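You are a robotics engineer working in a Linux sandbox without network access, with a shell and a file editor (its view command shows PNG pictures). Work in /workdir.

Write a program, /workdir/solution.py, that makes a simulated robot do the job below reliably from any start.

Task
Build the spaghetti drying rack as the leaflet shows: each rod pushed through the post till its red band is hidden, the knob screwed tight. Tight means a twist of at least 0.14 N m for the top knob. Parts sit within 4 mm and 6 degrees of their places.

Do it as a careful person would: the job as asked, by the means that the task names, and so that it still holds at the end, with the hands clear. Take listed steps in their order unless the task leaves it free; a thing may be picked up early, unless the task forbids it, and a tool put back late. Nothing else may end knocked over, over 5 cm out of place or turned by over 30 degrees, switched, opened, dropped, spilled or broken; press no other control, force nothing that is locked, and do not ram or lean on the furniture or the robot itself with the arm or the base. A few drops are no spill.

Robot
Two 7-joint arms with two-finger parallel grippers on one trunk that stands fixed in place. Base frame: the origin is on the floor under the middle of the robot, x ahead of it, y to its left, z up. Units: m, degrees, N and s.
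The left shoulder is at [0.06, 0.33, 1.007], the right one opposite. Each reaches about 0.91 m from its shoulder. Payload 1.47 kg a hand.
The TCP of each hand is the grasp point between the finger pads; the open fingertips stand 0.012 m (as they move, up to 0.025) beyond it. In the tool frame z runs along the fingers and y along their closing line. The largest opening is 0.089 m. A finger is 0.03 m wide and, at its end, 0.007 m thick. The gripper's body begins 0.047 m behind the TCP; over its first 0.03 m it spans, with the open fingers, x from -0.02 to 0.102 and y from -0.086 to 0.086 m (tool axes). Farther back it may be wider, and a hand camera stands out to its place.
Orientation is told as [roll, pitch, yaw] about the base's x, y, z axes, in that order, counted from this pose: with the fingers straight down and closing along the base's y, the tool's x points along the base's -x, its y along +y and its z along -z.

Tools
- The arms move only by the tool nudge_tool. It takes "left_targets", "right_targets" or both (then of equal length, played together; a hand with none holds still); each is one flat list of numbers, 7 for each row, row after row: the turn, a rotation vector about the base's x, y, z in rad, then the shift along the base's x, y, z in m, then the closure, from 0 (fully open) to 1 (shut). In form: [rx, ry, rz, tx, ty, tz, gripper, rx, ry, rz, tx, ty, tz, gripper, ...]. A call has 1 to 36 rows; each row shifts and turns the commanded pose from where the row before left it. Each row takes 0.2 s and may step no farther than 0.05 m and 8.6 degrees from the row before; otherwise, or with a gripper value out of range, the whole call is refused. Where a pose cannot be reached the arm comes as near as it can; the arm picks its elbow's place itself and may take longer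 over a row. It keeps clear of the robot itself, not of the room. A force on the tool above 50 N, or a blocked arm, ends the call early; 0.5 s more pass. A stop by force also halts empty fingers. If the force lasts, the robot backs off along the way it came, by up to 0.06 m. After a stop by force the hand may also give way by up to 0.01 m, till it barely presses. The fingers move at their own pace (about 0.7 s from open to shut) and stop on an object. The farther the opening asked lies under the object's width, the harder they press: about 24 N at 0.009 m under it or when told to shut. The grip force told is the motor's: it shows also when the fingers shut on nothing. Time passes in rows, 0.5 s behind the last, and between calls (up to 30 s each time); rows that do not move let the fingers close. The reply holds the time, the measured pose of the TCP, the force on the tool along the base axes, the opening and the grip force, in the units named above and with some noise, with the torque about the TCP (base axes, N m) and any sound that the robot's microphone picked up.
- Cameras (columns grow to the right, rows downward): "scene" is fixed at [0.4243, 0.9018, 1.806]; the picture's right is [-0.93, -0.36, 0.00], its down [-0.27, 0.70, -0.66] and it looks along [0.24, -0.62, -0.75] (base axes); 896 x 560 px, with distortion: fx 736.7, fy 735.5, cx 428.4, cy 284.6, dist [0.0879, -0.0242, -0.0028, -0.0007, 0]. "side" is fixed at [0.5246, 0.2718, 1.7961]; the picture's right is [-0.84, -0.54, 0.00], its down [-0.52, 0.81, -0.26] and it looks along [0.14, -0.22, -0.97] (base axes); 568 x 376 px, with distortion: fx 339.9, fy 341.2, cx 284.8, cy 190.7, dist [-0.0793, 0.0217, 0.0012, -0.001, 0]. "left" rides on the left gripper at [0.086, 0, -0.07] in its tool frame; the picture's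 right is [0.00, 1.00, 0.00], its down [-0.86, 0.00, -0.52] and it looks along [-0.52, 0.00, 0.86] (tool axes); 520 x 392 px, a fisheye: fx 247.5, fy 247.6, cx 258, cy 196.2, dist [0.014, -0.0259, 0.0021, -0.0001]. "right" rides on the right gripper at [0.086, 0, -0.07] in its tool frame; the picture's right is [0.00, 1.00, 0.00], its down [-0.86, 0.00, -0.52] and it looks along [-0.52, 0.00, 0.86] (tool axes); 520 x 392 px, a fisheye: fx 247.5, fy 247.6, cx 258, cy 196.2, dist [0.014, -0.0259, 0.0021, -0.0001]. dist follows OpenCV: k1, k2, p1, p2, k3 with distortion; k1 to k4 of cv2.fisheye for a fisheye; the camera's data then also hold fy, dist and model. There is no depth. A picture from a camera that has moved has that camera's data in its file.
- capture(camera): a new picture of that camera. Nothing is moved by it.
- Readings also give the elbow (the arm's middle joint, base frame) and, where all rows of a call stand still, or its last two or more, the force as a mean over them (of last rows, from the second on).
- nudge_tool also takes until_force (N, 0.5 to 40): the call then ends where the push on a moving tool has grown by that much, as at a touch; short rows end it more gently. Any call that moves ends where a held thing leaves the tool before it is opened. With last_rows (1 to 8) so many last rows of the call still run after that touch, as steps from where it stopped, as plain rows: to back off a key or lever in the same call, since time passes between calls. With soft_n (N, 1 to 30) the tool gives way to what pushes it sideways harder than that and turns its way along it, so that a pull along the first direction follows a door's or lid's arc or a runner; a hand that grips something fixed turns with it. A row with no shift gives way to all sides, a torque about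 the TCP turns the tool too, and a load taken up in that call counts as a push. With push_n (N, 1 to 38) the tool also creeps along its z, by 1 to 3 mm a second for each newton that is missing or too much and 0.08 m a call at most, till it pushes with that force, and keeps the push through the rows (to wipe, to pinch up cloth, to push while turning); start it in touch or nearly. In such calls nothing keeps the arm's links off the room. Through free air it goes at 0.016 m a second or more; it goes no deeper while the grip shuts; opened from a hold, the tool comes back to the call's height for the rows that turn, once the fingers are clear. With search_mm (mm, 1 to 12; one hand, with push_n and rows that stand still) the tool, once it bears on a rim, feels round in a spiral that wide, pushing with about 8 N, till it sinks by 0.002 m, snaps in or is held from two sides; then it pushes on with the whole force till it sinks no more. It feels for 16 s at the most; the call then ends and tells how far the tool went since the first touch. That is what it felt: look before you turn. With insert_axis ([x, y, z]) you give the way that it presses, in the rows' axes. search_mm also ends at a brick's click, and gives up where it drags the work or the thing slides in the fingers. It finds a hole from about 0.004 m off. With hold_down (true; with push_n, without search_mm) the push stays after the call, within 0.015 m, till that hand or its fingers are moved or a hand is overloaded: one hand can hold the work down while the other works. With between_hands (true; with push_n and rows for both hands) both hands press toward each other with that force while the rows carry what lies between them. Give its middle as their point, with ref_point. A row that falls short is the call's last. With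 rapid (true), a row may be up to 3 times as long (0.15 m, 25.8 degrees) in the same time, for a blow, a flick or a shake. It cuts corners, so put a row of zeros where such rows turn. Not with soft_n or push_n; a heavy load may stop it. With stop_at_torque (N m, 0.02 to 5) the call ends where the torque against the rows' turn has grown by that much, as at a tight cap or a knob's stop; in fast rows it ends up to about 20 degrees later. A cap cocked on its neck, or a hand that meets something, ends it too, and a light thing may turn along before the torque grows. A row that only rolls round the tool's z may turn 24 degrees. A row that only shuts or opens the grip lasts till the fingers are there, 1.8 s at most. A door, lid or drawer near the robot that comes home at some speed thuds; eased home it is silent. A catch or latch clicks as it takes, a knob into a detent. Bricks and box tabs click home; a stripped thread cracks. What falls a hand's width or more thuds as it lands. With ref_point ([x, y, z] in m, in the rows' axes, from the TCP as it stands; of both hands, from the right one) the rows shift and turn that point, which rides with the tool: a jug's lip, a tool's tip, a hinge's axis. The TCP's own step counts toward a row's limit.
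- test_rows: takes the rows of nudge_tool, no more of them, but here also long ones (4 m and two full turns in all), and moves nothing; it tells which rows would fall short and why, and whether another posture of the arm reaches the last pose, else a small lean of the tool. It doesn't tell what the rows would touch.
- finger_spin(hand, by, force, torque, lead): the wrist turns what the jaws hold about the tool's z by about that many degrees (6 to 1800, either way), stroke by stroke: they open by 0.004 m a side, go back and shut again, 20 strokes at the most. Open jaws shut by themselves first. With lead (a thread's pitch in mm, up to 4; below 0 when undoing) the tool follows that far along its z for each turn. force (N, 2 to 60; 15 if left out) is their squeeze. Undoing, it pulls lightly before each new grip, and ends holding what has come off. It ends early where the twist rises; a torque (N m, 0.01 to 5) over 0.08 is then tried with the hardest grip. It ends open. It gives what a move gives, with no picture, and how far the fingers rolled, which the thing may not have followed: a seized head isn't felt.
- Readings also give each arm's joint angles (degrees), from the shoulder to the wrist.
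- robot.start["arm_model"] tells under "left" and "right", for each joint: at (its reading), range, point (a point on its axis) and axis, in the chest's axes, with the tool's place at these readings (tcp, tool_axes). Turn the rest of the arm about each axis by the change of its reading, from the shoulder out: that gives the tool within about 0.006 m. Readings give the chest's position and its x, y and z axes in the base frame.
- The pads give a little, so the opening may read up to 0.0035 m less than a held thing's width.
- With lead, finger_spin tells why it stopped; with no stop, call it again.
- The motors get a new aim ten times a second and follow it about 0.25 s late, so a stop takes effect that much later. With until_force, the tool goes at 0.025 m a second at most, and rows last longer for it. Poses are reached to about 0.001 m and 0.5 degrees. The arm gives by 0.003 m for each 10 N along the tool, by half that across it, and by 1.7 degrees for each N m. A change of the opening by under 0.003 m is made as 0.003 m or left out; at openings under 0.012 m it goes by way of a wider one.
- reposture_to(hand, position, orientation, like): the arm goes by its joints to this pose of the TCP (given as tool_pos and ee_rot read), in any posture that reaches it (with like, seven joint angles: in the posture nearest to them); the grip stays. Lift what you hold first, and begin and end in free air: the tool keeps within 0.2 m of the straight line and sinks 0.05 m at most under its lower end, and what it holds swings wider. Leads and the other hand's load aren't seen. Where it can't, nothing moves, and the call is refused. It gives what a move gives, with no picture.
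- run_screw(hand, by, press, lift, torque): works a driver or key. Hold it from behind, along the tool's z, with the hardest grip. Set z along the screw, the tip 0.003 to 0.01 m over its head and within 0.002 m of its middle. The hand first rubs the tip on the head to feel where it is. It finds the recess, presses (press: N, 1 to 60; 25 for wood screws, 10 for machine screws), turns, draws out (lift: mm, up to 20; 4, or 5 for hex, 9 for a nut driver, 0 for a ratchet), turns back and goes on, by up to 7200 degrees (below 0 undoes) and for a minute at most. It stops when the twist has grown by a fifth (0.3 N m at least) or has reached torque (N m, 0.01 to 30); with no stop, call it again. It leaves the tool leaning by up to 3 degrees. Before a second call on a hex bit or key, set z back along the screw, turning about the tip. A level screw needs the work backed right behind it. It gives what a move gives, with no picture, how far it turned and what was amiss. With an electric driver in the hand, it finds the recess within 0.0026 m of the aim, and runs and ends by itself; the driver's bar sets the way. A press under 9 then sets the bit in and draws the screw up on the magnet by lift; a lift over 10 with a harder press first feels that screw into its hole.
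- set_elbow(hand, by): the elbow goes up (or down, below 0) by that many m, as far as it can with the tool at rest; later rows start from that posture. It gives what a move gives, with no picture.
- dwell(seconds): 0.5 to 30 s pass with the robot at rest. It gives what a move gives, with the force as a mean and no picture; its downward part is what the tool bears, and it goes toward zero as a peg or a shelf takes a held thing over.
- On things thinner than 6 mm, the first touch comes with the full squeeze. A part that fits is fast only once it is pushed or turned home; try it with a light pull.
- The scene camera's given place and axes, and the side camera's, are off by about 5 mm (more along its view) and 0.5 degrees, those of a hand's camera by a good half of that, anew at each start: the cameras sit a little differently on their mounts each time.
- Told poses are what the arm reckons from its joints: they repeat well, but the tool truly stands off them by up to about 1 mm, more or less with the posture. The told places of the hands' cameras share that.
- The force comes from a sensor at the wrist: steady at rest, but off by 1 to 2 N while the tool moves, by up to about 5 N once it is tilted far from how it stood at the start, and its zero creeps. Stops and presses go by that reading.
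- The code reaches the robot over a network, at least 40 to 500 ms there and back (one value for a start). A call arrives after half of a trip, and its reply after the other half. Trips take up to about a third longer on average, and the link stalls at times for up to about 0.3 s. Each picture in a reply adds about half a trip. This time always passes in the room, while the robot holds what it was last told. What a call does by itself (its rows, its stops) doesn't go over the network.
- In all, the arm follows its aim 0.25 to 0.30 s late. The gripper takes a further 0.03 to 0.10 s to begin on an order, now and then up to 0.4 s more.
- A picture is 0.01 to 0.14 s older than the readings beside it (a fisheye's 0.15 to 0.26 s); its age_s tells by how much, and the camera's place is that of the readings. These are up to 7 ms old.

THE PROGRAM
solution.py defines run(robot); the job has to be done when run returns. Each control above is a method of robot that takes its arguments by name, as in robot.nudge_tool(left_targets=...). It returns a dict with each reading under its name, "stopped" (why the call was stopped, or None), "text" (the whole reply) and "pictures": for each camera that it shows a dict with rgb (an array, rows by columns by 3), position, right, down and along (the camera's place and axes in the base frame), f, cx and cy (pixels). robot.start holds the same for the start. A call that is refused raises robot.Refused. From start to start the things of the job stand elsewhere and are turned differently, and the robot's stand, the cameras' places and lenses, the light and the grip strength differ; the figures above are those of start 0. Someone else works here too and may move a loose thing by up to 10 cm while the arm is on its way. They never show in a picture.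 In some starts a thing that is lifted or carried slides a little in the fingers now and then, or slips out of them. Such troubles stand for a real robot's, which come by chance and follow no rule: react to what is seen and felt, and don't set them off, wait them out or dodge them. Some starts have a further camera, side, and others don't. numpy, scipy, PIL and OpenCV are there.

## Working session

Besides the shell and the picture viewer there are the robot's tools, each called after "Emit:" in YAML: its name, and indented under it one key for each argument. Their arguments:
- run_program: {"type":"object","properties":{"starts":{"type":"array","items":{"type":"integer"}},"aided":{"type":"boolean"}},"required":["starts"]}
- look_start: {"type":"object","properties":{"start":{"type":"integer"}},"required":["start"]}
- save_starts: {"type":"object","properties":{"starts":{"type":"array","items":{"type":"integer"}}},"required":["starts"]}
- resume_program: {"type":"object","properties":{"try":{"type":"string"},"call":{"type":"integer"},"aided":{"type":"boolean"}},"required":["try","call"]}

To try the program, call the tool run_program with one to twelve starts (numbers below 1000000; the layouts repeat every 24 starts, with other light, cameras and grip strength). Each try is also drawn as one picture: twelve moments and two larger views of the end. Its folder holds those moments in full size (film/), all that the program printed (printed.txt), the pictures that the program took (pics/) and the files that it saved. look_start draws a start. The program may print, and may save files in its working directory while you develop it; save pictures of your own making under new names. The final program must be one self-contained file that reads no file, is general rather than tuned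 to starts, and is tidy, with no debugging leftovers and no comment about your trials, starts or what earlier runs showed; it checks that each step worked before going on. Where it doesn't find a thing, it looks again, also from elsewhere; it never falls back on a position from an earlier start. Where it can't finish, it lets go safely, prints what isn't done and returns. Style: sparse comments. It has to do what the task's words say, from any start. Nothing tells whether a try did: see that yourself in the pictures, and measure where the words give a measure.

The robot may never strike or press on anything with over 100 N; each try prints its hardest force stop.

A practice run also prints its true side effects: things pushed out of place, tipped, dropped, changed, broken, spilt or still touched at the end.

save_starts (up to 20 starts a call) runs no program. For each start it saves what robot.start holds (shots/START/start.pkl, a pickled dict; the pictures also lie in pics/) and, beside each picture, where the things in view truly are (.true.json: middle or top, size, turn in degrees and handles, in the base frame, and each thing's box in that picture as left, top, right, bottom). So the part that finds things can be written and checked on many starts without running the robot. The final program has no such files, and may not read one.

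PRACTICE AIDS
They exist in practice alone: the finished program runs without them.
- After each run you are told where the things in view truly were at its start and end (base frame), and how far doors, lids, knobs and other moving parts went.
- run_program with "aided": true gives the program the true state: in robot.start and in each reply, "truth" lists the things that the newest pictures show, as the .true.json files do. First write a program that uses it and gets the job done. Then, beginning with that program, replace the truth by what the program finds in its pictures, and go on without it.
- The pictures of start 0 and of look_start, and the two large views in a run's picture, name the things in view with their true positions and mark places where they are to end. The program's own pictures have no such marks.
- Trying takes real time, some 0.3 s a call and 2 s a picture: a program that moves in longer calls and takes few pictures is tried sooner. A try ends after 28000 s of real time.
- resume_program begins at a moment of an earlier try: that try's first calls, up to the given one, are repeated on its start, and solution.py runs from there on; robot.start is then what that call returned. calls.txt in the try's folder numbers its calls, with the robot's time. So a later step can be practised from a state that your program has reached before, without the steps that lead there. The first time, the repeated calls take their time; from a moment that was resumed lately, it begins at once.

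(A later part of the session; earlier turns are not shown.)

```bash
cd /workdir; sed -n 330,802p src/g_job.py
```

```text
        return hand_at(self.post_top() + height * EZ, heading)

    def grip_height(self):
        """Where to take the post, from its top: deep, but above the rods that lie across the fingers."""
        return -0.012 if self.post.shape.filled < RODS - 2 else -0.004

    def hold_post(self, heading):
        """Takes the post by its top, with the camera towards heading."""
        self.grip(LEFT, 0.06)
        if norm(self.aim[LEFT][:3, 3] - self.post_top()) > 0.025:
            self.approach(LEFT, self.over_post(heading, 0.05))
            self.fit_rack([self.look(LEFT)], reach=5)
        self.go(LEFT, self.over_post(heading, self.grip_height()), speed=0.08)
        self.fit_rack([self.look(LEFT)])
        self.go(LEFT, self.over_post(heading, self.grip_height()), speed=0.05)
        if not Post.grips[0] < self.grip(LEFT) < Post.grips[1]:
            raise Failed('the fingers missed the post')

    def spin_rack(self, degrees, lift=0.0):
        """Turns the hand that holds the post, rising by lift to ease the feet; gives how far the rack followed."""
        top, start, yaw = self.post_top(), self.aim[LEFT], azimuth(self.base.axis)
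        shares = np.linspace(0, 1, int(abs(degrees) / 3) + 2)
        poses = [shift(z=lift * (0.3 + 0.7 * s)) @ turn(EZ, degrees * s, top) @ start for s in shares]
        if not self.play(LEFT, poses + [poses[-1]] + [turn(EZ, degrees, top) @ start] * (3 if lift else 1)):
            raise Failed('the rack does not turn')
        views, tries = [self.look(LEFT)], []
        for a in degrees - np.sign(degrees) * np.arange(-2, abs(degrees) + 3, 3):
            tries.append([Body(self.base.shape, turn(EZ, a, self.base.at) @ self.base.pose),
                          Body(self.post.shape, turn(EZ, a, top) @ self.post.pose)])
            fit(views, tries[-1], [STANDING_FOOT, SEATED_POST], reach=4)
        base, post = max(tries, key=lambda pair: pair[0].score + pair[1].score)
        posts = [Body(post.shape, post.pose @ turn(EZ, play)) for play in (0, -4, 4)]
        for post in posts:
            fit(views, [post], [SEATED_POST], [base], reach=4)
        self.base.pose, self.post.pose = base.pose, best_of(posts).pose
        self.fit_rack(views)
        return wrap(azimuth(self.base.axis) - yaw)

    def turn_rack(self, line):
        """Turns the rack until the direction line() lies along the rods' heading, and keeps hold of it."""
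        for _ in range(10):
            need = wrap(ROD_HEADING - azimuth(line()), 180)
            swing = wrap(azimuth(self.aim[LEFT][:3, 0]) - ROD_HEADING)
            too_deep = self.aim[LEFT][2, 3] < self.post_top()[2] + self.grip_height() - 0.005
            if self.closure[LEFT] < 1 or abs(swing + need) > 20 or too_deep:
                need += np.sign(need) * POST_LAG * (abs(need) > 5)
                swing = np.clip(-1.3 * need, -60, 36)
                self.hold_post(ROD_HEADING + swing)
            if abs(need) <= 5:
                return
            degrees = np.clip(need, -20 - swing, 20 - swing)
            if abs(self.spin_rack(degrees, self.lift)) < abs(degrees) / 2 - POST_LAG:
                self.lift = 0.005
        raise Failed('the rack does not turn')

    def hole(self, k):
        pose = self.post.pose @ hole_frame(k)
        return pose if pose[:3, 2] @ bearing(ROD_HEADING) > 0 else pose @ turn(EY, 180)

    def rod_grasps(self, rod):
        """Grasps from behind by which the right hand can take a loose rod and push it into the next hole."""
        if rod.axis @ bearing(20) < 0:
            rod.pose = rod.pose @ turn(EY, 180)
        hole, under = self.hole(self.post.shape.filled), np.clip(rod.at[2] - self.table - 0.0025, 0.003, 0.008)
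        for offset, tilt in ROD_GRASPS:
            grasp = axis_grasp(rod, -offset, 1, tilt, corner_depth(tilt, under))
            if (self.can_take(RIGHT, rod, grasp, 0.02) and self.reaches(RIGHT, hole @ grasp)
                    and self.clearance(RIGHT, hole @ grasp, 0.02) > 0.002):
                yield grasp

    def rod_grasp(self, rod):
        return next(self.rod_grasps(rod), None)

    def push_rod(self):
        k, rods = self.post.shape.filled, self.parts(Rod)
        if not rods:
            raise Failed('no loose rod is in sight')
        self.turn_rack(lambda: self.hole(k)[:3, 2])
        for rod in sorted(rods, key=lambda rod: -rod.at[1]):
            if self.rod_grasp(rod) is not None:
                self.take(RIGHT, rod, self.rod_grasps(rod), 0.02)
                return self.thread_rod(rod)
        rod = max(rods, key=lambda rod: rod.at[2] - 0.05 * rod.at[0])
        grasps = [axis_grasp(rod, -sense * offset, sense, tilt, corner_depth(tilt, 0.0035))
                  for offset in (0, 0.05, 0.1) for tilt in (0, 30, 50) for sense in (1, -1)]
        self.bring(rod, grasps, 0.02, RIGHT, self.rod_grasp)

    def sight_rod(self, rod, reach):
        view = self.look(RIGHT)
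        self.check_hold(rod, [view])
        self.fit_rack([view], reach)

    def raise_rod(self):
        """Lifts the rod with the wrist bent down, since an arm whose wrist has flipped falls short of the top holes."""
        up = hand_at((0.52, np.clip(self.aim[RIGHT][1, 3], -0.31, -0.15), self.table + 0.33), 0, 35)
        if (self.clearance(RIGHT, up) > 0.015 and self.is_free(RIGHT, [self.aim[RIGHT], up], 0.006)
                and self.can_follow(RIGHT, [up])):
            self.go(RIGHT, up)

    def thread_rod(self, rod):
        """Brings a held rod's tip into the lowest empty hole, and slides it on from there."""
        k, entry = self.post.shape.filled, ROD_L / 2 + POST_R

        def short_by(distance, offset=0.0):
            return self.hole(k) @ frame(offset - distance * EZ) @ inv(rod.pose)

        if k >= RODS - 3:
            self.raise_rod()
        self.travel(RIGHT, short_by(entry + 0.03))
        self.sight_rod(rod, 4)
        for offset in 1.8 * SEARCH[:6]:
            self.go(RIGHT, short_by(entry + 0.006), speed=0.06)
            self.sight_rod(rod, 2)
            way, start = self.hole(k)[:3, 2], short_by(entry + 0.004, offset)
            self.go(RIGHT, start, speed=0.04)
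            self.home_in(RIGHT, start, apply(rod.pose, (0, 0, ROD_L / 2)), within=0.0006, free=way)
            idle = self.force(RIGHT)
            self.feel(RIGHT, way * 0.016, 4, step=0.002)
            if (self.tool(RIGHT) - start)[:3, 3] @ way > 0.011 and self.slide_rod(rod, idle):
                return self.leave_rod(rod)
            self.go(RIGHT, frame(way * ((start - self.tool(RIGHT))[:3, 3] @ way)) @ self.tool(RIGHT), speed=0.05)
            self.fit_rack([self.look(hand) for hand in HANDS], reach=5)
        raise Failed('the rod does not go into its hole')

    def slide_rod(self, rod, idle):
        """Slides a held rod along its hole until the band is in the post; idle is the force read in free air."""
        k = self.post.shape.filled
        way = self.hole(k)[:3, 2]

        def left():
            return (self.hole(k) - rod.world(self.tools()))[:3, 3] @ way

        def push(short):
            stops = 0
            for _ in range(4):
                if abs(left() - short) < (0.004 if short else 0.0006) or short and stops == 2:
                    break
                stops += self.feel(RIGHT, way * (left() - short), 12, step=0.005)
                if self.width(RIGHT) < 0.006:
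                    raise Failed('the rod slipped out')
                if 'out of reach' in self.text:
                    break
                across = np.cross(way, np.cross(self.force(RIGHT) - idle, way))
                if norm(across) > 2:
                    self.move(RIGHT, frame(unit(across) * min(0.0003 * norm(across), 0.0015)) @ self.aim[RIGHT])
            return stops

        push(0.016)
        if left() > 0.05:
            return False
        try:
            self.sight_rod(rod, 2)
        finally:
            self.checks_due = 2 if push(0) else 0
            self.let_go(rod)
        return True

    def leave_rod(self, rod):
        """Takes the right hand off a rod that is in the post, and looks whether red shows."""
        rods = self.post.shape.rods
        way = self.hole(len(rods))[:3, 2]
        self.loose.remove(rod)
        self.post.shape = Post(rods + [0.0], seated=True)
        due, self.checks_due = self.checks_due, 2
        self.go(RIGHT, frame(-0.03 * way + 0.04 * EZ) @ self.aim[RIGHT], speed=0.08)
        views = [self.look(hand) for hand in HANDS]
        self.fit_rack(views)
        off = band_offset(views, self.post.pose @ hole_frame(len(rods)), [Body(Post(rods, True), self.post.pose)])
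        self.post.shape = Post(rods + [off], seated=True)
        if not off and len(rods) + 1 < RODS:
            self.checks_due = due
        self.go(RIGHT, frame(-0.08 * way) @ self.aim[RIGHT])
        self.go_home(RIGHT)

    def see_rod(self, views):
        """Looks for a rod in the lowest empty hole."""
        hole = self.post.pose @ hole_frame(self.post.shape.filled)
        rod = Body(Rod(), hole @ shift(z=band_offset(views, hole, [self.post])))
        fit(views, [rod], [give((1, 1, 2), (2, 2, 0.1))], self.bodies)
        if rod.score > 0.5:
            self.post.shape = Post(self.post.shape.rods + [apply(inv(hole), rod.at)[2]], seated=True)
            self.loose = [body for body in self.loose if not same_place(body, rod)]
            self.checks_due = 2

    def measure_rods(self):
        """Sees from above how far each rod is off centre."""
        for hand in (RIGHT, LEFT):
            self.rest(hand)
        found = [[] for _ in self.post.shape.rods]
        for view in self.close_views(LEFT, self.post_top() - 0.1 * EZ, 3, depth=0.2, sides=ABOVE):
            self.fit_rack([view], reach=4)
            for k, rod in enumerate(threaded_rods(view, self.post, self.bodies)):
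                found[k] += [apply(inv(self.post.pose @ hole_frame(k)), rod.at)[2]] if rod else []
        self.go_home(LEFT)
        if not all(found):
            raise Failed('not all rods are seen in the post')
        self.post.shape = Post([np.median(offsets) for offsets in found], seated=True)

    def centre_rod(self, k, attempt):
        """Takes a rod that is in the post by one end and slides it to the middle."""
        rods = self.post.shape.rods
        rod = Body(Rod(), self.post.pose @ hole_frame(k) @ shift(z=rods[k]))

        def end_grasp(sense, back=0.0):
            return rod.pose @ axis_grasp(rod, -sense * (ROD_L / 2 - 0.03 + back), sense, 58, corner_depth(58, 0.009))

        def awkward(hand, sense):
            return abs(wrap(azimuth(sense * rod.axis) + 50 * np.sign(HOME[hand][1, 3])))

        ways = [(hand, sense) for hand in HANDS for sense in (1, -1)
                if awkward(hand, sense) < 75 and self.clearance(hand, end_grasp(sense), 0.026) > 0.002
                and self.reaches(hand, end_grasp(sense), end_grasp(sense, 0.06))]
        if not ways:
            raise Failed(f'rod {k + 1} is out of reach')
        hand, sense = sorted(ways, key=lambda way: awkward(*way))[attempt % len(ways)]
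        by_right = [way for way in ways if way[0] == RIGHT]
        if by_right and abs(rods[k]) > 0.008 and not attempt and not self.knob:
            hand, sense = by_right[0]
            self.hold_post(azimuth(self.hole(len(rods) - 1)[:3, 2]))
        self.grip(hand, 0.026)
        self.travel(hand, end_grasp(sense, 0.06))
        view = self.look(hand)
        self.fit_rack([view], reach=4)
        rod.pose = self.post.pose @ hole_frame(k) @ shift(z=rods[k])
        seen = threaded_rods(view, self.post, self.bodies)[k]
        if seen:
            rod.pose = seen.pose @ shift(z=apply(inv(seen.pose), rod.at)[2])
        way = sense * rod.axis
        self.go(hand, end_grasp(sense, 0.04), speed=0.06)
        if self.feel(hand, 0.04 * way, 3) or not Rod.grips[0] < self.grip(hand) < Rod.grips[1]:
            raise Failed(f'the fingers missed rod {k + 1}')
        goal = self.tool(hand)[:3, 3] - rods[k] * rod.axis
        self.push_to(hand, lambda: way * ((goal - self.tool(hand)[:3, 3]) @ way))
        self.grip(hand, 0.026)
        self.post.shape = Post(rods[:k] + [0.0] + rods[k + 1:], seated=True)
        self.go(hand, frame(-0.06 * way) @ self.aim[hand], speed=0.06)
        self.free_hand(hand)
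        self.make_way(hand)

    def centre_rods(self):
        self.checks_due -= 1
        for attempt, slack in enumerate((0.0022, 0.0025, 0.003, 0.003)):
            self.measure_rods()
            crooked = [k for k, off in enumerate(self.post.shape.rods) if abs(off) > slack]
            if not crooked:
                self.checks_due = 0
                return
            for k in crooked if attempt < 3 else ():
                self.centre_rod(k, attempt // 2 + 1 - self.checks_due)
        raise Failed('a rod stays off centre')

    def side_view(self):
        """The right hand's pose with its camera level with the post's top."""
        return hand_at(self.post_top() - 0.25 * bearing(ROD_HEADING), ROD_HEADING, 100) @ shift(-0.086, 0, 0.07)

    def way_to_stud(self, knob):
        """The way from the held knob's mouth to the stud's tip, seen from above and from the side."""
        views = [self.look(hand) for hand in HANDS]
        self.check_hold(knob, views)
        self.fit_rack(views)
        above, beside = (stud_offset(view, self.post, knob, self.bodies) for view in views)
        first, second = (unit(np.cross(EZ, self.post_top() - view.pose[:3, 3])) for view in views)
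        return np.linalg.solve([first, second, EZ], [above @ first, beside @ second, beside[2]])

    def set_knob(self):
        if self.foot_hold() is None:
            self.turn_for_hold()
        knob = self.ready_knob()
        self.make_way(LEFT)
        self.take(LEFT, knob, [self.knob_grasp(knob)], 0.056)
        self.travel(LEFT, facing(self.post.pose @ shift(z=POST_H + STUD_H + 0.018), knob.pose, 0))
        self.travel(RIGHT, self.side_view())
        self.way_to_stud(knob)
        self.go(LEFT, facing(self.post.pose @ shift(z=POST_H + STUD_H + 0.005), knob.pose, 0), speed=0.05)
        for offset in 0.9 * SEARCH:
            for _ in range(4):
                miss = self.way_to_stud(knob) + offset
                if norm(miss[:2]) < 0.0003:
                    break
                self.home_in(LEFT, frame(miss) @ self.tool(LEFT), knob.at, within=0.0002, free=-EZ)
            self.feel(LEFT, (0, 0, miss[2] - 0.009), 4, step=0.002)
            if self.way_to_stud(knob)[2] > 0.003:
                self.let_go(knob)
                self.knob = self.add(knob)
                return
            self.go(LEFT, shift(z=0.004) @ self.tool(LEFT), speed=0.04)
        raise Failed('the knob does not go on its stud')

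    def foot_end(self, arm):
        heading = azimuth(self.base.axis) + arm
        return hand_at(self.base.at - 0.118 * bearing(heading) + 0.021 * EZ, heading, 66, 0.018)

    def foot_hold(self):
        """The arm of the feet whose end the right hand can take, as its angle from the lower foot."""
        for arm in sorted((0, 90, 180, 270), key=lambda arm: abs(wrap(azimuth(self.base.axis) + arm - FOOT_HEADING))):
            back = frame(-0.06 * bearing(azimuth(self.base.axis) + arm))
            poses = [self.foot_end(arm), back @ self.foot_end(arm)]
            if all(self.fits(RIGHT, pose, 0.07) for pose in poses) and self.reaches(RIGHT, *poses):
                return arm
        return None

    def turn_for_hold(self):
        """Turns the rack until a foot points to where the right hand has room."""
        self.make_way(LEFT)
        need = wrap(FOOT_HEADING - 5 - azimuth(self.base.axis), 90)
        self.hold_post(azimuth(self.hole(RODS - 1)[:3, 2]))
        self.spin_rack(need + np.sign(need) * POST_LAG, self.lift)
        self.rest(LEFT)

    def hold_feet(self):
        """Takes the end of a foot with the right hand, so that the rack cannot turn; gives the way back."""
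        self.grip(RIGHT, 0.07)
        arm = self.foot_hold()
        if arm is None:
            raise Failed('the feet are out of reach')
        back = -0.06 * bearing(azimuth(self.base.axis) + arm)
        self.travel(RIGHT, frame(back + 0.03 * EZ) @ self.foot_end(arm))
        self.fit_rack([self.look(hand) for hand in HANDS])
        self.go(RIGHT, frame(back + 0.03 * EZ) @ self.foot_end(arm), speed=0.08)
        self.feel(RIGHT, -0.028 * EZ, 8, step=0.005)
        if self.feel(RIGHT, -back, 8, step=0.005) or not Cross.grips[0] < self.grip(RIGHT) < Cross.grips[1]:
            raise Failed('the fingers missed the foot')
        return frame(back + 0.004 * EZ)

    def tighten_knob(self):
        height = self.knob.at[2] - self.post_top()[2] + KNOB_GRIP
        if norm(self.aim[LEFT][:3, 3] - self.over_post(0, height)[:3, 3]) > 0.01:
            self.grip(LEFT, 0.06)
            self.travel(LEFT, self.over_post(0, height + 0.028))
        back = self.hold_feet()
        self.fit_rack([self.look(LEFT)])
        for _ in range(8):
            self.go(LEFT, self.over_post(azimuth(self.aim[LEFT][:3, 0]), max(height, KNOB_GRIP)), speed=0.04)
            self.call('finger_spin', hand=LEFT, by=720, lead=1.0, torque=1.5 * TIGHT)
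            self.aim[LEFT], self.closure[LEFT] = self.tool(LEFT), 1 - self.width(LEFT) / OPEN
            height, twisted = self.aim[LEFT][2, 3] - self.post_top()[2], 'rose to the torque' in self.text
            if twisted:
                break
        self.grip(LEFT, 0.056)
        self.grip(RIGHT, 0.07)
        self.go(RIGHT, back @ self.aim[RIGHT], speed=0.08)
        self.move(LEFT, self.over_post(azimuth(self.aim[LEFT][:3, 0]), height + 0.035), speed=0.08)
        self.travel(RIGHT, self.side_view())
        views = [self.look(hand) for hand in HANDS]
        self.fit_rack(views)
        self.see_knob(views)
        if not (twisted and self.knob and stud_offset(views[1], self.post, self.knob, self.bodies)[2] > STUD_H - 0.002):
            raise Failed('the knob is not screwed down')
        self.tight, self.checks_due = True, 2

    def see_knob(self, views):
        """Looks for the knob on the stud."""
        if self.knob:
            self.built.remove(self.knob)
        knob = Body(Knob(), self.post.pose @ shift(z=POST_H + 0.003))
        fit(views, [knob], [give((2, 2, 5), (2, 2, 0.1))], self.bodies, reach=5)
        self.knob = self.add(knob) if knob.score > 0.5 else None

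    def survey(self, thorough):
        """Finds out afresh how far the rack is built and where the other parts lie."""
        views = [self.look(camera) for camera in (*HANDS, 'scene')]
        if self.base:
            self.find_rack(views)
        points = self.lost[-2:] + [np.array([0.68, y, 0]) for y in (0.3, -0.3) if thorough]
        for point in points:
            hand = LEFT if point[1] > 0 else RIGHT
            views += self.close_views(hand, np.array([min(point[0], 0.75), point[1], self.table]), 2, depth=0.2)
            self.go_home(hand)
        if self.base and isinstance(self.base.shape, LowerFoot):
            self.see_cross(views)
        elif self.base and not self.post:
            self.see_post(views)
        elif self.post and self.post.shape.filled < RODS:
            self.see_rod(views)
        elif self.post and not self.tight:
            self.approach(RIGHT, self.side_view())
            self.see_knob([self.look(RIGHT)])
            self.go_home(RIGHT)
        done = (self.base, self.base and isinstance(self.base.shape, Cross), self.post, self.knob)
        kinds = [kind for kind, built in zip((LowerFoot, UpperFoot, Post, Knob), done) if not built]
        self.loose, self.lost = self.parts((Rod, *kinds)), []
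        if self.loose:
            fit(views, self.loose, [resting_give(body) for body in self.loose], self.built)
        self.loose = [body for body in self.loose if body.score > 0.6]
        self.find_loose(views, [kind() for kind in kinds])
        for reach in (6, 3) if self.loose else ():
            fit(views, self.loose, [resting_give(body) for body in self.loose], self.built, reach)
        self.loose = [body for body in self.loose if body.score > 0.42]

    def sees_rack(self, views):
        try:
            self.fit_rack(views, reach=8)
        except Failed:
            return False
        return all(body.score > 0.35 for body in (self.base, self.post) if body)

    def find_rack(self, views):
        """Finds what is built again, also where it has been shifted or has come apart."""
        if self.sees_rack(views):
            return
        found = isinstance(self.base.shape, Cross) and find_bars(views, self.table, [self.base.shape], [])
        if found:
            turned = wrap(azimuth(found[0].axis) - azimuth(self.base.axis), 90 if self.post else 180)
            move = frame((found[0].at - self.base.at) * (1, 1, 0)) @ turn(EZ, turned, self.base.at)
            for body in self.built:
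                body.pose = move @ body.pose
            self.site = self.base.at
        if self.post:
            self.post.pose = upright(self.base.at + FOOT_H * EZ, azimuth(self.post.pose[:3, 0]))
        if self.sees_rack(views) or self.post and self.post.shape.filled:
            return
        self.base, self.post = self.base if found else None, None
        self.built = [self.base] if found else []

    def next_step(self):
        if self.bare is None:
            return 'finding the parts', self.first_look
        if not self.base:
            return 'the lower foot', self.lay_lower_foot
        if isinstance(self.base.shape, LowerFoot):
            return 'the upper foot', self.cross_upper_foot
        if not self.post:
            return 'the post', self.stand_post
        if self.checks_due:
            return f'centring the rods up to rod {self.post.shape.filled}', self.centre_rods
        if self.post.shape.filled < RODS:
            return f'rod {self.post.shape.filled + 1}', self.push_rod
        if not self.knob:
            return 'the knob', self.set_knob
        return ('tightening the knob', self.tighten_knob) if not self.tight else (None, None)

    def clear_hands(self):
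        for hand in (RIGHT, LEFT):
            try:
                self.free_hand(hand)
            except self.mishaps as trouble:
                print(f'Clearing the hands: {trouble}.')

    def build(self):
        """Works through the leaflet; after a step that failed it frees the hands and looks again."""
        tries, troubles = {}, 0
        while True:
            name, step = self.next_step()
            tries[name] = tries.get(name, 0) + 1
            if step is None or tries[name] > 7:
                return name
            try:
                step()
                troubles = 0
            except self.mishaps as trouble:
                print(f'Trouble with {name}: {trouble}.')
                troubles += 1
                self.clear_hands()
                try:
                    if self.bare is not None:
                        self.survey(thorough=troubles > 1)
                except self.mishaps as trouble:
                    print(f'Looking again: {trouble}.')


def run(robot):
    job = Job(robot)
    try:
        left = job.build()
    finally:
        job.clear_hands()
    crooked = [k + 1 for k, off in enumerate(job.post.shape.rods if job.post else ()) if abs(off) > 0.003]
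    if crooked:
        print(f'Not done: rods {crooked} are off centre.')
    if left:
        print(f'Not done: {left} and what follows it.')
    if not left and not crooked:
        print('The rack is built and the knob is tight.')
```

```bash
cd /workdir; cat src/f_work.py
```

```text
# ---------------------------------------------------------------- looking round, picking and placing

HOME = {LEFT: hand_at((0.47, 0.33, 1.07), -10, 42), RIGHT: hand_at((0.47, -0.30, 1.07), 10, 42)}
SIDES = (0, 55), (-55, 15), (55, 15), (-35, 50), (35, 50), (0, 10), (-70, 55), (70, 55)
ALOFT, BOARD_H, LOW, SLOW = 1.27, 0.03, 0.011, 0.08
LATTICE = np.mgrid[-1:1:3j, -1:1:5j, -1:1:9j].reshape(3, -1).T
SWEEP = np.hypot(FOOT_L, FOOT_W) / 2
HELD, SLID = give((1.5, 1, 1.5), (0.7, 3, 0.7)), give((8, 2, 8), (2, 15, 2))


def other_hand(hand):
    return RIGHT if hand == LEFT else LEFT


def between(a, b):
    """Poses on the straight way from a to b."""
    step = step_between(a, b)
    n = int(max(norm(step[:3]) / 0.015, norm(step[3:]) / 0.08)) + 1
    return [stepped(a, step * i / n) for i in range(1, n + 1)]


def at_height(pose, z):
    return frame((*pose[:2, 3], max(z, pose[2, 3])), pose[:3, :3])


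def tilt_of(pose):
    return np.degrees(np.arctan2(pose[2, 0], -pose[2, 2]))


def rolls(body, pose):
    """Whether it is the knob, on its side: from a drop of a few centimetres it would skid off the table."""
    return isinstance(body.shape, Knob) and abs(pose[2, 2]) < 0.7


def resting_give(body):
    """How far a fit may move a loose part."""
    if isinstance(body.shape, Knob):
        return give(4, 0.1) if abs(body.axis[2]) > 0.7 else give(3, (8, 8, 0.1))
    if isinstance(body.shape, Post):
        return give(3, (1, 2, 8))
    return give(3, (1, 2, 0.1)) if isinstance(body.shape, Rod) else give(3, (0.3, 1, 3))


class Workshop(Arms):
    """Knows where the parts are, and moves them without touching others."""

    def __init__(self, robot):
        super().__init__(robot)
        self.loose, self.built, self.lost, self.came_from = [], [], [], {}
        self.table, self.table_edge, self.bare, self.site = 0.0, 0.0, None, None

    @property
    def bodies(self):
        return self.built + self.loose

    def parts(self, kind):
        return [body for body in self.loose if isinstance(body.shape, kind)]

    def gaps(self, hand, pose, width=None, ignore=()):
        """The room that the hand and its load would have at that pose to each solid, the table first."""
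        tools, other = {**self.tools(), hand: pose}, other_hand(hand)
        moving = placed(pose, gripper_solids(width or self.width(hand)) + [HAND_CAMERA])
        moving += solids_of([b for b in self.bodies if b.hand == hand], tools)
        fixed = [box((0.7, 0, self.table - 0.5), (1, 1, 0.5))]
        fixed += placed(tools[other], gripper_solids(self.width(other)) + [HAND_CAMERA])
        return gaps(moving, fixed + solids_of([b for b in self.bodies if b.hand != hand and b not in ignore], tools))

    def clearance(self, hand, pose, width=None, ignore=()):
        return self.gaps(hand, pose, width, ignore).min()

    def fits(self, hand, pose, width, ignore=()):
        """Whether the hand is clear at that pose, also of the boards and whatever else lies on the table."""
        solids = placed(pose, gripper_solids(width)[:2] + [HAND_CAMERA])
        points = np.vstack([apply(at, LATTICE * half) for at, half in solids])
        low = points[(points[:, 2] < self.table + BOARD_H) & (points[:, 0] > self.table_edge + 0.012)]
        cells = np.clip(np.round((low - GRID[0, 0])[:, :2] / CELL).astype(int), 0, np.array(self.bare.shape) - 1)
        return self.bare[tuple(cells.T)].all() and self.clearance(hand, pose, width, ignore) > 0.0015

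    def reaches(self, hand, *poses):
        return all(self.chains[hand].reaches(pose) for pose in poses)

    def routes(self, hand, start, goal):
        yield [goal]
        top, outward = max(start[2, 3], goal[2, 3]), np.sign(HOME[hand][1, 3]) * EY
        for z in (top, top + 0.04, top + 0.1, top + 0.2):
            over = [at_height(start, z), at_height(goal, z)]
            yield over + [goal]
            yield [shift(z=0.05) @ stepped(over[0], step_between(*over) / 3) @ turn(EY, -23), goal]
            for aside in (frame(-0.12 * EX), frame(0.15 * outward - 0.05 * EX)):
                yield [over[0], aside @ stepped(over[0], step_between(*over) / 2), over[1], goal]
            for aside in (frame(0.07 * outward), frame(-0.07 * EX)):
                yield [aside @ start, aside @ over[0], over[1], goal]
                yield [over[0], aside @ over[1], aside @ goal, goal]
                yield [aside @ start, aside @ over[0], aside @ over[1], aside @ goal, goal]
        yield [at_height(start, top), HOME[hand], at_height(goal, top), goal]

    def is_free(self, hand, poses, room, floor=0.0):
        """Whether the hand keeps that much room on the straight ways through the poses, or what it has at the ends."""
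        first, last = (self.gaps(hand, pose) for pose in (poses[0], poses[-1]))
        least = np.minimum(room + floor * (np.arange(len(first)) == 0), np.minimum(first, np.maximum(last, 0)) - 0.002)
        return all((self.gaps(hand, pose) >= least).all() for a, b in zip(poses, poses[1:]) for pose in between(a, b))

    def find_route(self, hand, goal):
        """The first route that is free and within the arm's reach."""
        start = self.aim[hand]
        routes = [[b for a, b in zip([start] + route, route) if norm(step_between(a, b)) > 1e-6] or [goal]
                  for route in self.routes(hand, start, goal)]
        for room in (0.015, 0.006, 0.002):
            for i, route in enumerate(routes):
                if route and self.is_free(hand, [start] + route, room, floor=0.02):
                    if self.can_follow(hand, route):
                        return route
                    routes[i] = None
        raise Failed(f'no free way for the {hand} hand')

    def travel(self, hand, goal, speed=SPEED):
        """Goes to the goal, and by another route from where a joint comes to its end."""
        for retries in (2, 1, 0):
            route = self.find_route(hand, goal)
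            try:
                return self.go(hand, *route, speed=speed)
            except Failed:
                if self.stopped or not retries:
                    raise

    def approach(self, hand, goal):
        """Takes an empty hand to the goal, by way of its lookout if the arm's posture calls for that."""
        if self.strained(hand):
            self.go_home(hand)
        try:
            self.travel(hand, goal)
        except Failed:
            self.go_home(hand)
            self.relax(hand)
            self.travel(hand, goal)

    def withdraw(self, hand):
        """Backs an empty hand away from what is between its fingers."""
        now = self.aim[hand]
        ways = [now @ shift(z=-0.06), shift(z=0.06) @ now, shift(z=0.03) @ now @ shift(z=-0.05), shift(z=0.22) @ now]
        ways.sort(key=lambda way: -round(min(0.004, *(self.clearance(hand, p) for p in between(now, way))), 3))
        for way in ways:
            if self.clearance(hand, way) > 0.01 and self.is_free(hand, [now, way], 0) and self.can_follow(hand, [way]):
                self.feel(hand, (way - now)[:3, 3], 8, step=0.005)
                return

    def go_home(self, hand):
        """Takes the hand to its lookout, with the joints away from their ends."""
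        roll = self.joints(hand)[6] * self.chains[hand].roll_sense
        unwound = self.aim[hand] @ turn(EZ, -0.8 * roll)
        if abs(roll) > 140 and min(self.clearance(hand, pose) for pose in between(self.aim[hand], unwound)) > 0.01:
            self.move(hand, unwound)
        try:
            self.travel(hand, HOME[hand])
        except Failed:
            return self.relax(hand)
        if self.strained(hand):
            self.relax(hand)

    def relax(self, hand):
        """Changes the arm's posture high above everything, since the hand swings wide on that way."""
        up = at_height(self.aim[hand], ALOFT)
        if self.is_free(hand, [self.aim[hand], up], 0.008):
            self.move(hand, up)
        if self.tool(hand)[2, 3] > ALOFT - 0.05:
            self.repose(hand, at_height(HOME[hand], ALOFT))
        self.travel(hand, HOME[hand])

    def close_views(self, hand, point, count, depth=0.14, sides=SIDES):
        """Pictures of a point from several sides (heading, tilt), as far as the hand gets there."""
        views = []
        for heading, tilt in sides:
            pose = hand_at(point, heading, tilt, depth)
            room = self.gaps(hand, pose)
            if len(views) < count and room.min() > 0.02 and room[0] > 0.04 and self.reaches(hand, pose):
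                try:
                    self.travel(hand, pose)
                    views.append(self.look(hand))
                except Failed:
                    continue
        return views

    def find_loose(self, views, shapes):
        """Adds the rods that lie about and those of the parts named that are not known yet."""
        shapes = [shape for shape in shapes if not self.parts(type(shape))]
        hand_views = [view for view in views if view.camera in HANDS][::-1]
        self.loose += find_rods(hand_views, self.table, self.built, self.parts(Rod))
        self.loose += find_bars(views, self.table, [s for s in shapes if not isinstance(s, Knob)], self.bodies)
        knob = any(isinstance(s, Knob) for s in shapes) and find_knob(views, self.table, self.bodies)
        self.loose += [knob] if knob else []

    def lose(self, body):
        """Forgets a part that is not where it was thought, and notes where to look for it."""
        self.lost.append(apply(body.world(self.tools()), (0, 0, body.shape.middle)))
        self.loose.remove(body)

    def calibrate(self):
        """Finds the parts, and from them how the hands' cameras sit on their mounts; gives the pictures."""
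        self.mounts.update({camera: np.zeros(6) for camera in self.mounts})
        for hand in (RIGHT, LEFT):
            if not self.repose(hand, HOME[hand]):
                self.go_home(hand)
        views, scene = [self.look(hand) for hand in HANDS], self.look('scene')
        self.table, self.loose = part_level(views + [scene]) - FOOT_H, []
        self.find_loose(views, [LowerFoot(), UpperFoot(), Post()])
        for hand in HANDS:
            near = [b.middle for b in self.loose if isinstance(b.shape, Rod) == (hand == RIGHT)]
            if not near:
                raise Failed('the parts are not in sight')
            views += self.close_views(hand, np.minimum(np.mean(near, 0), (0.68, 1, 1)), 3)
            self.go_home(hand)
        for reach in (10, 4):
            fit(views, self.loose, [3 * resting_give(b) for b in self.loose], reach=reach, calibrate=HANDS)
        self.loose = []
        self.find_loose(views, [LowerFoot(), UpperFoot(), Post(), Knob()])
        if not self.loose:
            raise Failed('the parts are not in sight')
        fit(views, self.loose, [resting_give(b) for b in self.loose], reach=3, calibrate=HANDS)
        self.loose = [body for body in self.loose if body.score > 0.42]
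        return views, scene

    def first_look(self):
        """Finds the parts, the table's height and where it is bare."""
        for least in (0.78, 0.72, 0.0):
            views, scene = self.calibrate()
            bars = self.parts((LowerFoot, UpperFoot, Post))
            if sum(body.score for body in bars) >= 3 * least:
                break
        self.table = min((b.middle[2] - b.shape.rests for b in bars), default=self.table)
        for reach in (15, 5):
            fit([scene], self.loose, [give(0.1, 0.01)] * len(self.loose), reach=reach, calibrate=('scene',))
        self.bare = bare_table(views + [scene], self.table)
        for body in self.loose:
            if body.middle[2] - body.shape.rests < self.table + 0.004:
                self.bare |= footprint(body, 0.014)
        self.table_edge = GRID[(self.bare[:, abs(GRID[0, :, 1]) < 0.4].mean(1) > 0.5).argmax(), 0, 0]

    def room(self, ignore=()):
        """For each cell, the distance to the nearest thing on the table, and to the table's front edge."""
        inset = GRID[..., 0] - self.table_edge
        free = self.bare | (inset < 0.012)
        for body in self.bodies:
            if body.hand is None and body not in ignore:
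                free = free & ~footprint(body, 0.003)
        return cv2.distanceTransform(free.astype(np.uint8), cv2.DIST_L2, 5) * CELL, inset

    def spots(self, body, radius, near, offsets=((0, 0, 0),), from_edge=0.045):
        """Places, the nearest first, at which the table is free that far round each of the offsets."""
        room, inset = self.room([body])
        free = (room > radius) & (inset > 0.0)
        if self.built:
            free &= norm((GRID - self.built[0].at)[..., :2], axis=-1) > SWEEP + radius
        fits = inset > from_edge
        for offset in offsets:
            fits &= np.roll(free, -np.round(np.divide(offset[:2], CELL)).astype(int), (0, 1))
        points = GRID[::6, ::6][fits[::6, ::6]] + self.table * EZ
        return sorted(points, key=lambda point: norm(point[:2] - near[:2]))

    def refit(self, views, body):
        """Corrects a loose part's pose from close pictures; the last one has to show it."""
        fit(views, [body], [resting_give(body)], self.bodies, reach=5)
        fit(views[-1:], [body], [give(0.3, 0.1)], self.bodies, reach=1.5)
        if body.score < 0.6:
            self.lose(body)
            raise Failed(f'the {body.shape.name} is not where it was')

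    def check_hold(self, body, views=None):
        """Measures how the part sits in the fingers, which may have changed."""
        views = views or [self.look(body.hand)]
        if self.width(body.hand) < 0.006:
            raise Failed(f'the {body.shape.name} slipped out')
        slid, others = Body(body.shape, body.pose, body.hand), [b for b in self.bodies if b is not body]
        fit(views, [body], [HELD], others, reach=3)
        fit(views, [slid], [SLID], others, reach=12)
        slide(views, slid, along(body.shape.axis, 0.01 if isinstance(body.shape, Knob) else 0.06), others)
        fit(views, [slid], [SLID], others)
        if slid.score > body.score + 0.06:
            body.pose, body.score = slid.pose, slid.score
        if body.score < 0.45:
            raise Failed(f'the {body.shape.name} does not sit well in the fingers')

    def can_take(self, hand, body, grasp, opening):
        poses = [shift(z=height) @ body.pose @ grasp for height in (0, 0.03, 0.07)]
        above = solids_of([b for b in self.loose if b is not body], self.tools())
        buried = gaps(placed(shift(z=0.014) @ body.pose, body.shape.solids), above).min() < -0.002
        clear = not buried and all(self.fits(hand, pose, opening, [body]) for pose in poses)
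        return clear and self.reaches(hand, poses[0], poses[-1])

    def reach_down(self, hand, body, grasp, opening):
        """Lowers the open fingers round a loose part; False if they meet something on the way."""
        self.approach(hand, shift(z=0.075) @ body.pose @ grasp)
        self.grip(hand, opening)
        views = [self.look(hand)]
        self.refit(views, body)
        self.go(hand, shift(z=0.035) @ body.pose @ grasp)
        self.refit(views + [self.look(hand)], body)
        goal = body.pose @ grasp
        self.go(hand, shift(z=0.03) @ goal, speed=0.05)
        for _ in range(2):
            self.feel(hand, (0, 0, (goal - self.aim[hand])[2, 3]), 4)
            if self.tool(hand)[2, 3] < goal[2, 3] + 0.004:
                return True
        self.go(hand, shift(z=0.06) @ goal, speed=0.1)
        return False

    def take(self, hand, body, grasps, opening):
        """Picks a loose part up by the first of the grasps (tool poses in its frame) that the fingers get to."""
        if not any(self.reach_down(hand, body, grasp, opening) for grasp in grasps):
            self.lose(body)
            raise Failed(f'the fingers met something above the {body.shape.name}')
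        if not body.shape.grips[0] < self.grip(hand) < body.shape.grips[1]:
            self.grip(hand, opening)
            self.lose(body)
            raise Failed(f'the fingers missed the {body.shape.name}')
        self.came_from[hand], lift = (body.pose, opening), LOW if rolls(body, body.pose) else 0.04
        body.pose, body.hand = inv(self.tool(hand)) @ body.pose, hand
        self.go(hand, shift(z=lift) @ self.aim[hand], speed=0.1)
        self.check_hold(body)

    def let_go(self, body):
        hand = body.hand
        body.pose, body.hand = body.world(self.tools()), None
        self.grip(hand, self.came_from.pop(hand)[1])

    def ferry(self, knob, place):
        """Carries the knob slowly and on end to its place, and tips it just above the table where there is room."""
        hand, goal = knob.hand, place @ inv(knob.pose)
        angles = np.linspace(0, tilt_of(goal) - tilt_of(self.aim[hand]), 10)

        def has_room(arc):
            return all(self.fits(hand, pose, self.width(hand)) for pose in arc) and self.reaches(hand, arc[0], arc[-1])

        if rolls(knob, knob.world(self.tools())):
            arc = [self.aim[hand] @ turn(EY, a, knob.middle) for a in angles]
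            if has_room(arc) and self.can_follow(hand, arc):
                self.go(hand, *arc)
            self.go(hand, shift(z=0.04 - LOW) @ self.aim[hand], speed=SLOW)
        elif rolls(knob, place):
            arc = [shift(z=LOW) @ goal @ turn(EY, -a, knob.middle) for a in angles[::-1]]
            if has_room(arc):
                self.travel(hand, shift(z=0.04 - LOW) @ arc[0], SLOW)
                if self.can_follow(hand, arc):
                    return self.go(hand, *arc, speed=SLOW)
        self.travel(hand, shift(z=0.04) @ goal, SLOW)

    def put(self, body, place):
        """Sets a held part down and takes the hand away."""
        hand = body.hand
        if isinstance(body.shape, Knob):
            self.ferry(body, place)
        else:
            self.travel(hand, shift(z=0.04) @ place @ inv(body.pose))
        self.check_hold(body)
        self.go(hand, shift(z=0.008) @ place @ inv(body.pose), speed=0.08)
        self.feel(hand, (0, 0, -0.014), 3, step=0.002)
        if self.width(hand) < 0.006:
            raise Failed(f'the {body.shape.name} slipped out')
        self.let_go(body)
        self.go(hand, shift(z=0.07) @ self.aim[hand], speed=0.12)
        body.pose = frame((*body.at[:2], place[2, 3]), place[:3, :3])

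    def can_put(self, hand, body, pose, opening):
        return self.fits(hand, pose, opening, [body]) and self.reaches(hand, pose, shift(z=0.07) @ pose)

    def carry(self, body, options, first=LEFT):
        """Moves a loose part by the first of the options (grasp, opening, places) that a hand can manage."""
        for grasp, opening, places in options:
            for hand in (first, other_hand(first)):
                if self.can_take(hand, body, grasp, opening):
                    for place in places:
                        if self.can_put(hand, body, place @ grasp, opening):
                            self.make_way(hand)
                            self.take(hand, body, [grasp], opening)
                            self.put(body, place)
                            return hand
        self.draw_near(body)
        raise Failed(f'the {body.shape.name} lay out of reach')

    def draw_near(self, body):
        """Hooks the open fingers behind a part and draws it towards the robot."""
        half = FOOT_W / 2 if body.shape.axis is EX else body.shape.rests
        for hand in sorted(HANDS, key=lambda h: norm(body.middle - self.chains[h].shoulder)):
            radial = unit((body.middle - self.chains[hand].shoulder) * (1, 1, 0))
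            across = unit(np.cross(EZ, body.axis))
            across *= np.sign(across @ radial)
            for tilt in (30, 42, 55):
                behind = half + 0.008 + 0.016 * np.tan(np.radians(tilt))
                corner = body.middle + behind * across - (body.shape.rests - 0.012) * EZ * (body.shape.rests > 0.012)
                hook = hand_at(corner, azimuth(across), tilt, tip_reach(OPEN)) @ shift(x=0.015)
                if (self.clearance(hand, hook, OPEN, ignore=[body]) > 0.002
                        and self.reaches(hand, hook, shift(z=0.05) @ hook)):
                    self.make_way(hand)
                    self.grip(hand, OPEN)
                    self.travel(hand, shift(z=0.05) @ hook)
                    self.refit([self.look(hand)], body)
                    if not self.feel(hand, (0, 0, -0.05), 4):
                        self.feel(hand, -0.11 * across, 8, step=0.005)
                        self.go(hand, frame(0.01 * across) @ self.aim[hand], speed=0.05)
                    return self.go(hand, shift(z=0.06) @ self.aim[hand], speed=0.1)

    def make_way(self, hand):
        self.rest(other_hand(hand))

    def rest(self, hand):
        if norm(step_between(self.aim[hand], HOME[hand])) > 0.01 or self.closure[hand]:
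            self.free_hand(hand)

    def free_hand(self, hand):
        """Puts back what the hand holds, or lets go of the rack, and takes the hand to its lookout."""
        self.aim[hand] = self.tool(hand)
        for body in [b for b in self.loose if b.hand == hand]:
            if self.width(hand) > 0.006:
                self.put_back(body)
            self.lose(body)
        if self.closure[hand] == 1:
            self.grip(hand, max(self.width(hand) + 0.022 * (self.width(hand) > 0.015), 0.02))
        if self.table and self.clearance(hand, self.aim[hand]) < 0.02:
            self.withdraw(hand)
        self.go_home(hand)
        self.grip(hand, OPEN)

    def put_back(self, body):
        hand = body.hand
        try:
            if self.clearance(hand, self.aim[hand]) < 0.02:
                self.go(hand, shift(z=0.035) @ self.aim[hand], speed=0.08)
            self.travel(hand, shift(z=0.04) @ self.came_from[hand][0] @ inv(body.pose))
        except Failed:
            self.aim[hand] = self.tool(hand)
        self.feel(hand, (0, 0, self.table - self.aim[hand][2, 3]), 3, step=0.005)
        self.let_go(body)
```

```bash
cd /workdir; cat src/e_arm.py; cat src/a_geom.py
```

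```text
# ---------------------------------------------------------------- arms

HANDS = LEFT, RIGHT = 'left', 'right'
FINGERS_DOWN = np.diag([-1.0, 1.0, -1.0])
OPEN, SPEED = 0.089, 0.24
EASY_POSTURES = np.array([(45, -45, -37, 140, -40, 45, 20), (-135, 45, 143, 140, -40, 45, 20)])


class Chain:
    """One arm's kinematics, for telling what it can reach."""

    def __init__(self, start, hand):
        model = start['arm_model'][hand]
        chest = frame(start['chest position'], Rotation.from_matrix(np.array(start['chest axes']).T).as_matrix())
        self.at, self.limits = np.radians(model['at']), np.radians(model['range'])
        self.points, self.axes = apply(chest, model['point']), unit(np.array(model['axis']) @ chest[:3, :3].T)
        self.tool = chest @ frame(model['tcp'], Rotation.from_matrix(np.array(model['tool_axes']).T).as_matrix())
        self.shoulder, self.roll_sense = self.points[0], self.axes[6] @ self.tool[:3, 2]

    def forward(self, joints):
        turns = Rotation.from_rotvec(self.axes * (joints - self.at)[:, None]).as_matrix()
        pose, points, axes = np.eye(4), [], []
        for point, axis, rot in zip(self.points, self.axes, turns):
            points.append(apply(pose, point)), axes.append(pose[:3, :3] @ axis)
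            pose = pose @ frame(point - rot @ point, rot)
        return pose @ self.tool, np.array(points), np.array(axes)

    def descend(self, goal, joints, rounds=60):
        joints = np.array(joints, float)
        for _ in range(rounds):
            tool, points, axes = self.forward(joints)
            error = step_between(tool, goal) * (1, 1, 1, 0.3, 0.3, 0.3)
            slopes = np.vstack([np.cross(axes, tool[:3, 3] - points).T, 0.3 * axes.T])
            inverse = slopes.T @ inv(slopes @ slopes.T + 1e-4 * np.eye(6))
            relax = -joints * (0, 0, 0.4, 0, 0.02, 0, 0)
            change = inverse @ error + relax - inverse @ (slopes @ relax)
            joints = np.clip(joints + change * min(1, 0.3 / max(abs(change).max(), 1e-9)),
                             self.limits[:, 0] + 0.05, self.limits[:, 1] - 0.05)
            if abs(change).max() < 2e-3:
                break
        return joints if norm(error) < 0.002 else None

    def reaches(self, goal):
        wrist = apply(goal, (0, 0, -0.247)) - self.shoulder
        sign = self.axes[0, 2]
        facing = sign * np.radians(azimuth(wrist))
        level = hand_at((0, 0, 0), azimuth(wrist), angle(goal[:3, 2], -EZ))
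        roll = sign * np.arctan2(level[:3, 1] @ goal[:3, 0], level[:3, 0] @ goal[:3, 0])
        for side, bend in ((0, 0.9), (0, -0.9), (1.2, 0.9), (-1.2, 0.9)):
            joints = self.descend(goal, (facing, 0.4, 0, 1.6, side, bend, np.clip(roll - side, -2.9, 2.9)))
            if joints is not None and abs(joints[4]) < 2.4:
                return True
        return False


class Arms:
    """Moves the hands and takes pictures."""

    def __init__(self, robot):
        self.robot, self.reading = robot, dict(robot.start)
        self.mounts = {camera: np.zeros(6) for camera in (*HANDS, 'scene')}
        self.chains = {h: Chain(robot.start, h) for h in HANDS}
        self.aim = {h: self.tool(h) for h in HANDS}
        self.closure = {h: 0.0 for h in HANDS}
        self.stopped, self.text = None, ''

    def tool(self, hand):
        rot = Rotation.from_euler('xyz', self.reading[hand + '_ee_rot'], degrees=True).as_matrix()
        return frame(self.reading[hand + '_tool_pos'], rot @ FINGERS_DOWN)

    def tools(self):
        return {h: self.tool(h) for h in HANDS}

    def width(self, hand):
        return self.reading[hand + '_width']

    def force(self, hand):
        return np.array(self.reading[hand + '_contact_force'])

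    def joints(self, hand):
        return np.array(self.reading[hand + '_joint angles'])

    def strained(self, hand):
        joints = self.joints(hand)
        return (abs(joints[::2]) > (155, 155, 110, 120)).any() or joints[5] < 10

    def call(self, control, **arguments):
        reply = getattr(self.robot, control)(**arguments)
        self.reading.update(reply)
        self.stopped, self.text = reply.get('stopped'), reply.get('text', '')
        return reply

    def look(self, camera):
        """A picture taken with both hands at rest, since it is older than the readings."""
        for _ in range(4):
            before = self.tools()
            time.sleep(0.3)
            picture = self.call('capture', camera=camera)['pictures'][camera]
            drift = abs(np.array([step_between(before[h], self.tool(h)) for h in HANDS]))
            if drift[:, :3].max() < 0.0008 and drift[:, 3:].max() < 0.004:
                break
        return View(camera, picture, self.tools(), {h: self.width(h) for h in HANDS}, self.mounts)

    def rows(self, hand, poses):
        steps = [step_between(a, b) for a, b in zip([self.aim[hand]] + poses, poses)]
        return {hand + '_targets': [float(x) for step in steps for x in (*step[3:], *step[:3], self.closure[hand])]}

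    def path(self, hand, goals, speed):
        """Straight lines through the goals, easing in and out, as poses for rows."""
        poses, last = [], self.aim[hand]
        for goal in goals:
            step = step_between(last, goal)
            n = int(np.ceil(1.5 * max(norm(step[:3]) / (0.2 * speed), np.degrees(norm(step[3:])) / 8.4, 1e-3)))
            t = np.arange(1, n + 1) / n
            poses += [stepped(last, step * s) for s in t * t * (3 - 2 * t)]
            last = goal
        return poses

    def can_follow(self, hand, goals):
        poses = self.path(hand, goals, SPEED)
        return 'fall short' not in self.robot.test_rows(**self.rows(hand, poses if len(poses) <= 36 else goals))['text']

    def play(self, hand, poses, **options):
        """Sends poses as rows; False if the call ended early."""
        for i in range(0, len(poses), 36):
            self.call('nudge_tool', **self.rows(hand, poses[i:i + 36]), **options)
            early = self.stopped or 'out of reach' in self.text
            self.aim[hand] = self.tool(hand) if early or 'push_n' in options else poses[i:i + 36][-1]
            if early:
                return False
        return True

    def move(self, hand, *goals, speed=SPEED):
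        """False if the hand was stopped on the way."""
        return self.play(hand, self.path(hand, goals, speed) + [goals[-1]] * 2)

    def go(self, hand, *goals, speed=SPEED):
        """A move through free air that has to arrive."""
        if not self.move(hand, *goals, speed=speed):
            raise Failed(f'the {hand} hand did not arrive ({self.stopped or "out of reach"})')
        miss = step_between(self.tool(hand), goals[-1])
        if (norm(miss[:3]) > 0.002 or norm(miss[3:]) > 0.012) and norm(self.force(hand)) < 6:
            self.aim[hand] = self.tool(hand)
            self.move(hand, goals[-1], speed=speed)

    def home_in(self, hand, goal, point=(0, 0, 0), within=0.0004, free=None):
        """Works round the arm's dead band until a point of the tool frame is at its place."""
        for _ in range(8):
            miss = apply(goal, point) - apply(self.tool(hand), point)
            if free is not None:
                miss -= free * (miss @ free)
            if norm(miss) < within:
                break
            aim = frame(0.6 * miss) @ self.aim[hand]
            away = frame(0.003 * (-goal[:3, 2] if free is None else -free)) @ aim
            self.play(hand, [away, aim, aim, aim])

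    def feel(self, hand, way, force, step=0.004):
        """Moves along way until a touch; True if there was one."""
        n = int(np.ceil(norm(way) / step))
        poses = [frame(np.asarray(way) * i / n) @ self.aim[hand] for i in range(1, n + 1)]
        return not self.play(hand, poses, until_force=force)

    def push_to(self, hand, miss):
        """Shifts the hand until miss(), the shift that is still wanted, has all but gone."""
        for _ in range(4):
            if norm(miss()) > 0.0006 and self.feel(hand, miss(), 15, step=0.005):
                return

    def grip(self, hand, width=0.0):
        self.closure[hand] = float(np.clip(1 - width / OPEN, 0, 1))
        self.play(hand, [self.aim[hand]])
        return self.width(hand)

    def repose(self, hand, goal):
        """Goes to the goal by the joints, in a posture far from their ends; False if there is no such way."""
        angles = Rotation.from_matrix(goal[:3, :3] @ FINGERS_DOWN).as_euler('xyz', degrees=True)
        for like in sorted(EASY_POSTURES, key=lambda joints: norm(joints - self.joints(hand))):
            try:
                self.call('reposture_to', hand=hand, position=goal[:3, 3].tolist(), orientation=angles.tolist(),
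                          like=like.tolist())
            except self.robot.Refused:
                continue
            self.aim[hand] = self.tool(hand) if self.stopped else goal
            return not self.stopped
        return False
"""Builds the spaghetti drying rack in the leaflet's order: feet, post, rods from the bottom up, knob."""
import time
from itertools import islice, product

import cv2
import numpy as np
from numpy.linalg import inv, norm
from scipy.spatial.transform import Rotation

FOOT_L, FOOT_W, FOOT_H = 0.26, 0.046, 0.028
NOTCH_W, MORTISE_L, MORTISE_W = 0.047, 0.023, 0.015
POST_R, POST_H, STUD_H = 0.018, 0.285, 0.012
TENON_L, TENON_W, TENON_H = 0.022, 0.014, 0.0265
HOLE_R, HOLE_0, HOLE_PITCH, HOLE_YAW, HOLE_TURN, RODS = 0.007, 0.098, 0.021, -80, 20, 9
ROD_R, ROD_L, BAND_L = 0.006, 0.26, 0.03
KNOB_R, NECK_R, BORE_R, KNOB_H = 0.0168, 0.013, 0.003, 0.037
KNOB_PROFILE = [(NECK_R, 0.0), (NECK_R, 0.015), (KNOB_R, 0.0185), (KNOB_R, 0.032), (0.012, KNOB_H)]
EX, EY, EZ = np.eye(3)


class Failed(Exception):
    """A step did not work."""


# ---------------------------------------------------------------- geometry

def unit(v):
    v = np.asarray(v, float)
    return v / np.maximum(norm(v, axis=-1, keepdims=True), 1e-12)


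def frame(p=(0, 0, 0), rot=None):
    pose = np.eye(4)
    pose[:3, 3] = p
    if rot is not None:
        pose[:3, :3] = rot
    return pose


def shift(x=0.0, y=0.0, z=0.0):
    return frame((x, y, z))


def turn(axis, degrees, about=(0, 0, 0)):
    rot = Rotation.from_rotvec(unit(axis) * np.radians(degrees)).as_matrix()
    return frame(about - rot @ np.asarray(about, float), rot)


def twist(v):
    return frame(v[:3], Rotation.from_rotvec(v[3:]).as_matrix())


def untwist(pose):
    return np.r_[pose[:3, 3], Rotation.from_matrix(pose[:3, :3]).as_rotvec()]


def apply(pose, points):
    return np.asarray(points, float) @ pose[:3, :3].T + pose[:3, 3]


def step_between(a, b):
    """Shift and rotation vector, both in base axes, from pose a to pose b."""
    return np.r_[b[:3, 3] - a[:3, 3], Rotation.from_matrix(b[:3, :3] @ a[:3, :3].T).as_rotvec()]


def stepped(pose, step):
    return frame(pose[:3, 3] + step[:3], Rotation.from_rotvec(step[3:]).as_matrix() @ pose[:3, :3])


def wrap(degrees, period=360.0):
    return (degrees + period / 2) % period - period / 2


def azimuth(v):
    return float(np.degrees(np.arctan2(v[1], v[0])))


def bearing(degrees):
    return np.array([np.cos(np.radians(degrees)), np.sin(np.radians(degrees)), 0.0])


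def angle(a, b):
    return float(np.degrees(np.arccos(np.clip(unit(a) @ unit(b), -1, 1))))


def upright(p, yaw):
    return frame(p) @ turn(EZ, yaw)


def lying(p, yaw):
    """Frame with z level along yaw and y up."""
    return upright(p, yaw) @ frame(rot=np.array([EY, EZ, EX]).T)


def hand_at(p, heading, tilt=0.0, depth=0.0):
    """Tool pose with the camera towards heading, the fingers tilted that way, and p depth beyond the TCP."""
    return upright(p, heading) @ turn(EY, -tilt) @ turn(EX, 180) @ shift(z=-depth)


def tip_reach(width):
    """How far the fingertips stand beyond the TCP."""
    return np.sqrt(0.055 ** 2 - (width / 2 - 0.009) ** 2) - 0.030


def hole_frame(k):
    """Hole k in the post's frame; z runs through the hole and y up the post."""
    return lying((0, 0, HOLE_0 + k * HOLE_PITCH), HOLE_YAW + k * HOLE_TURN)
```

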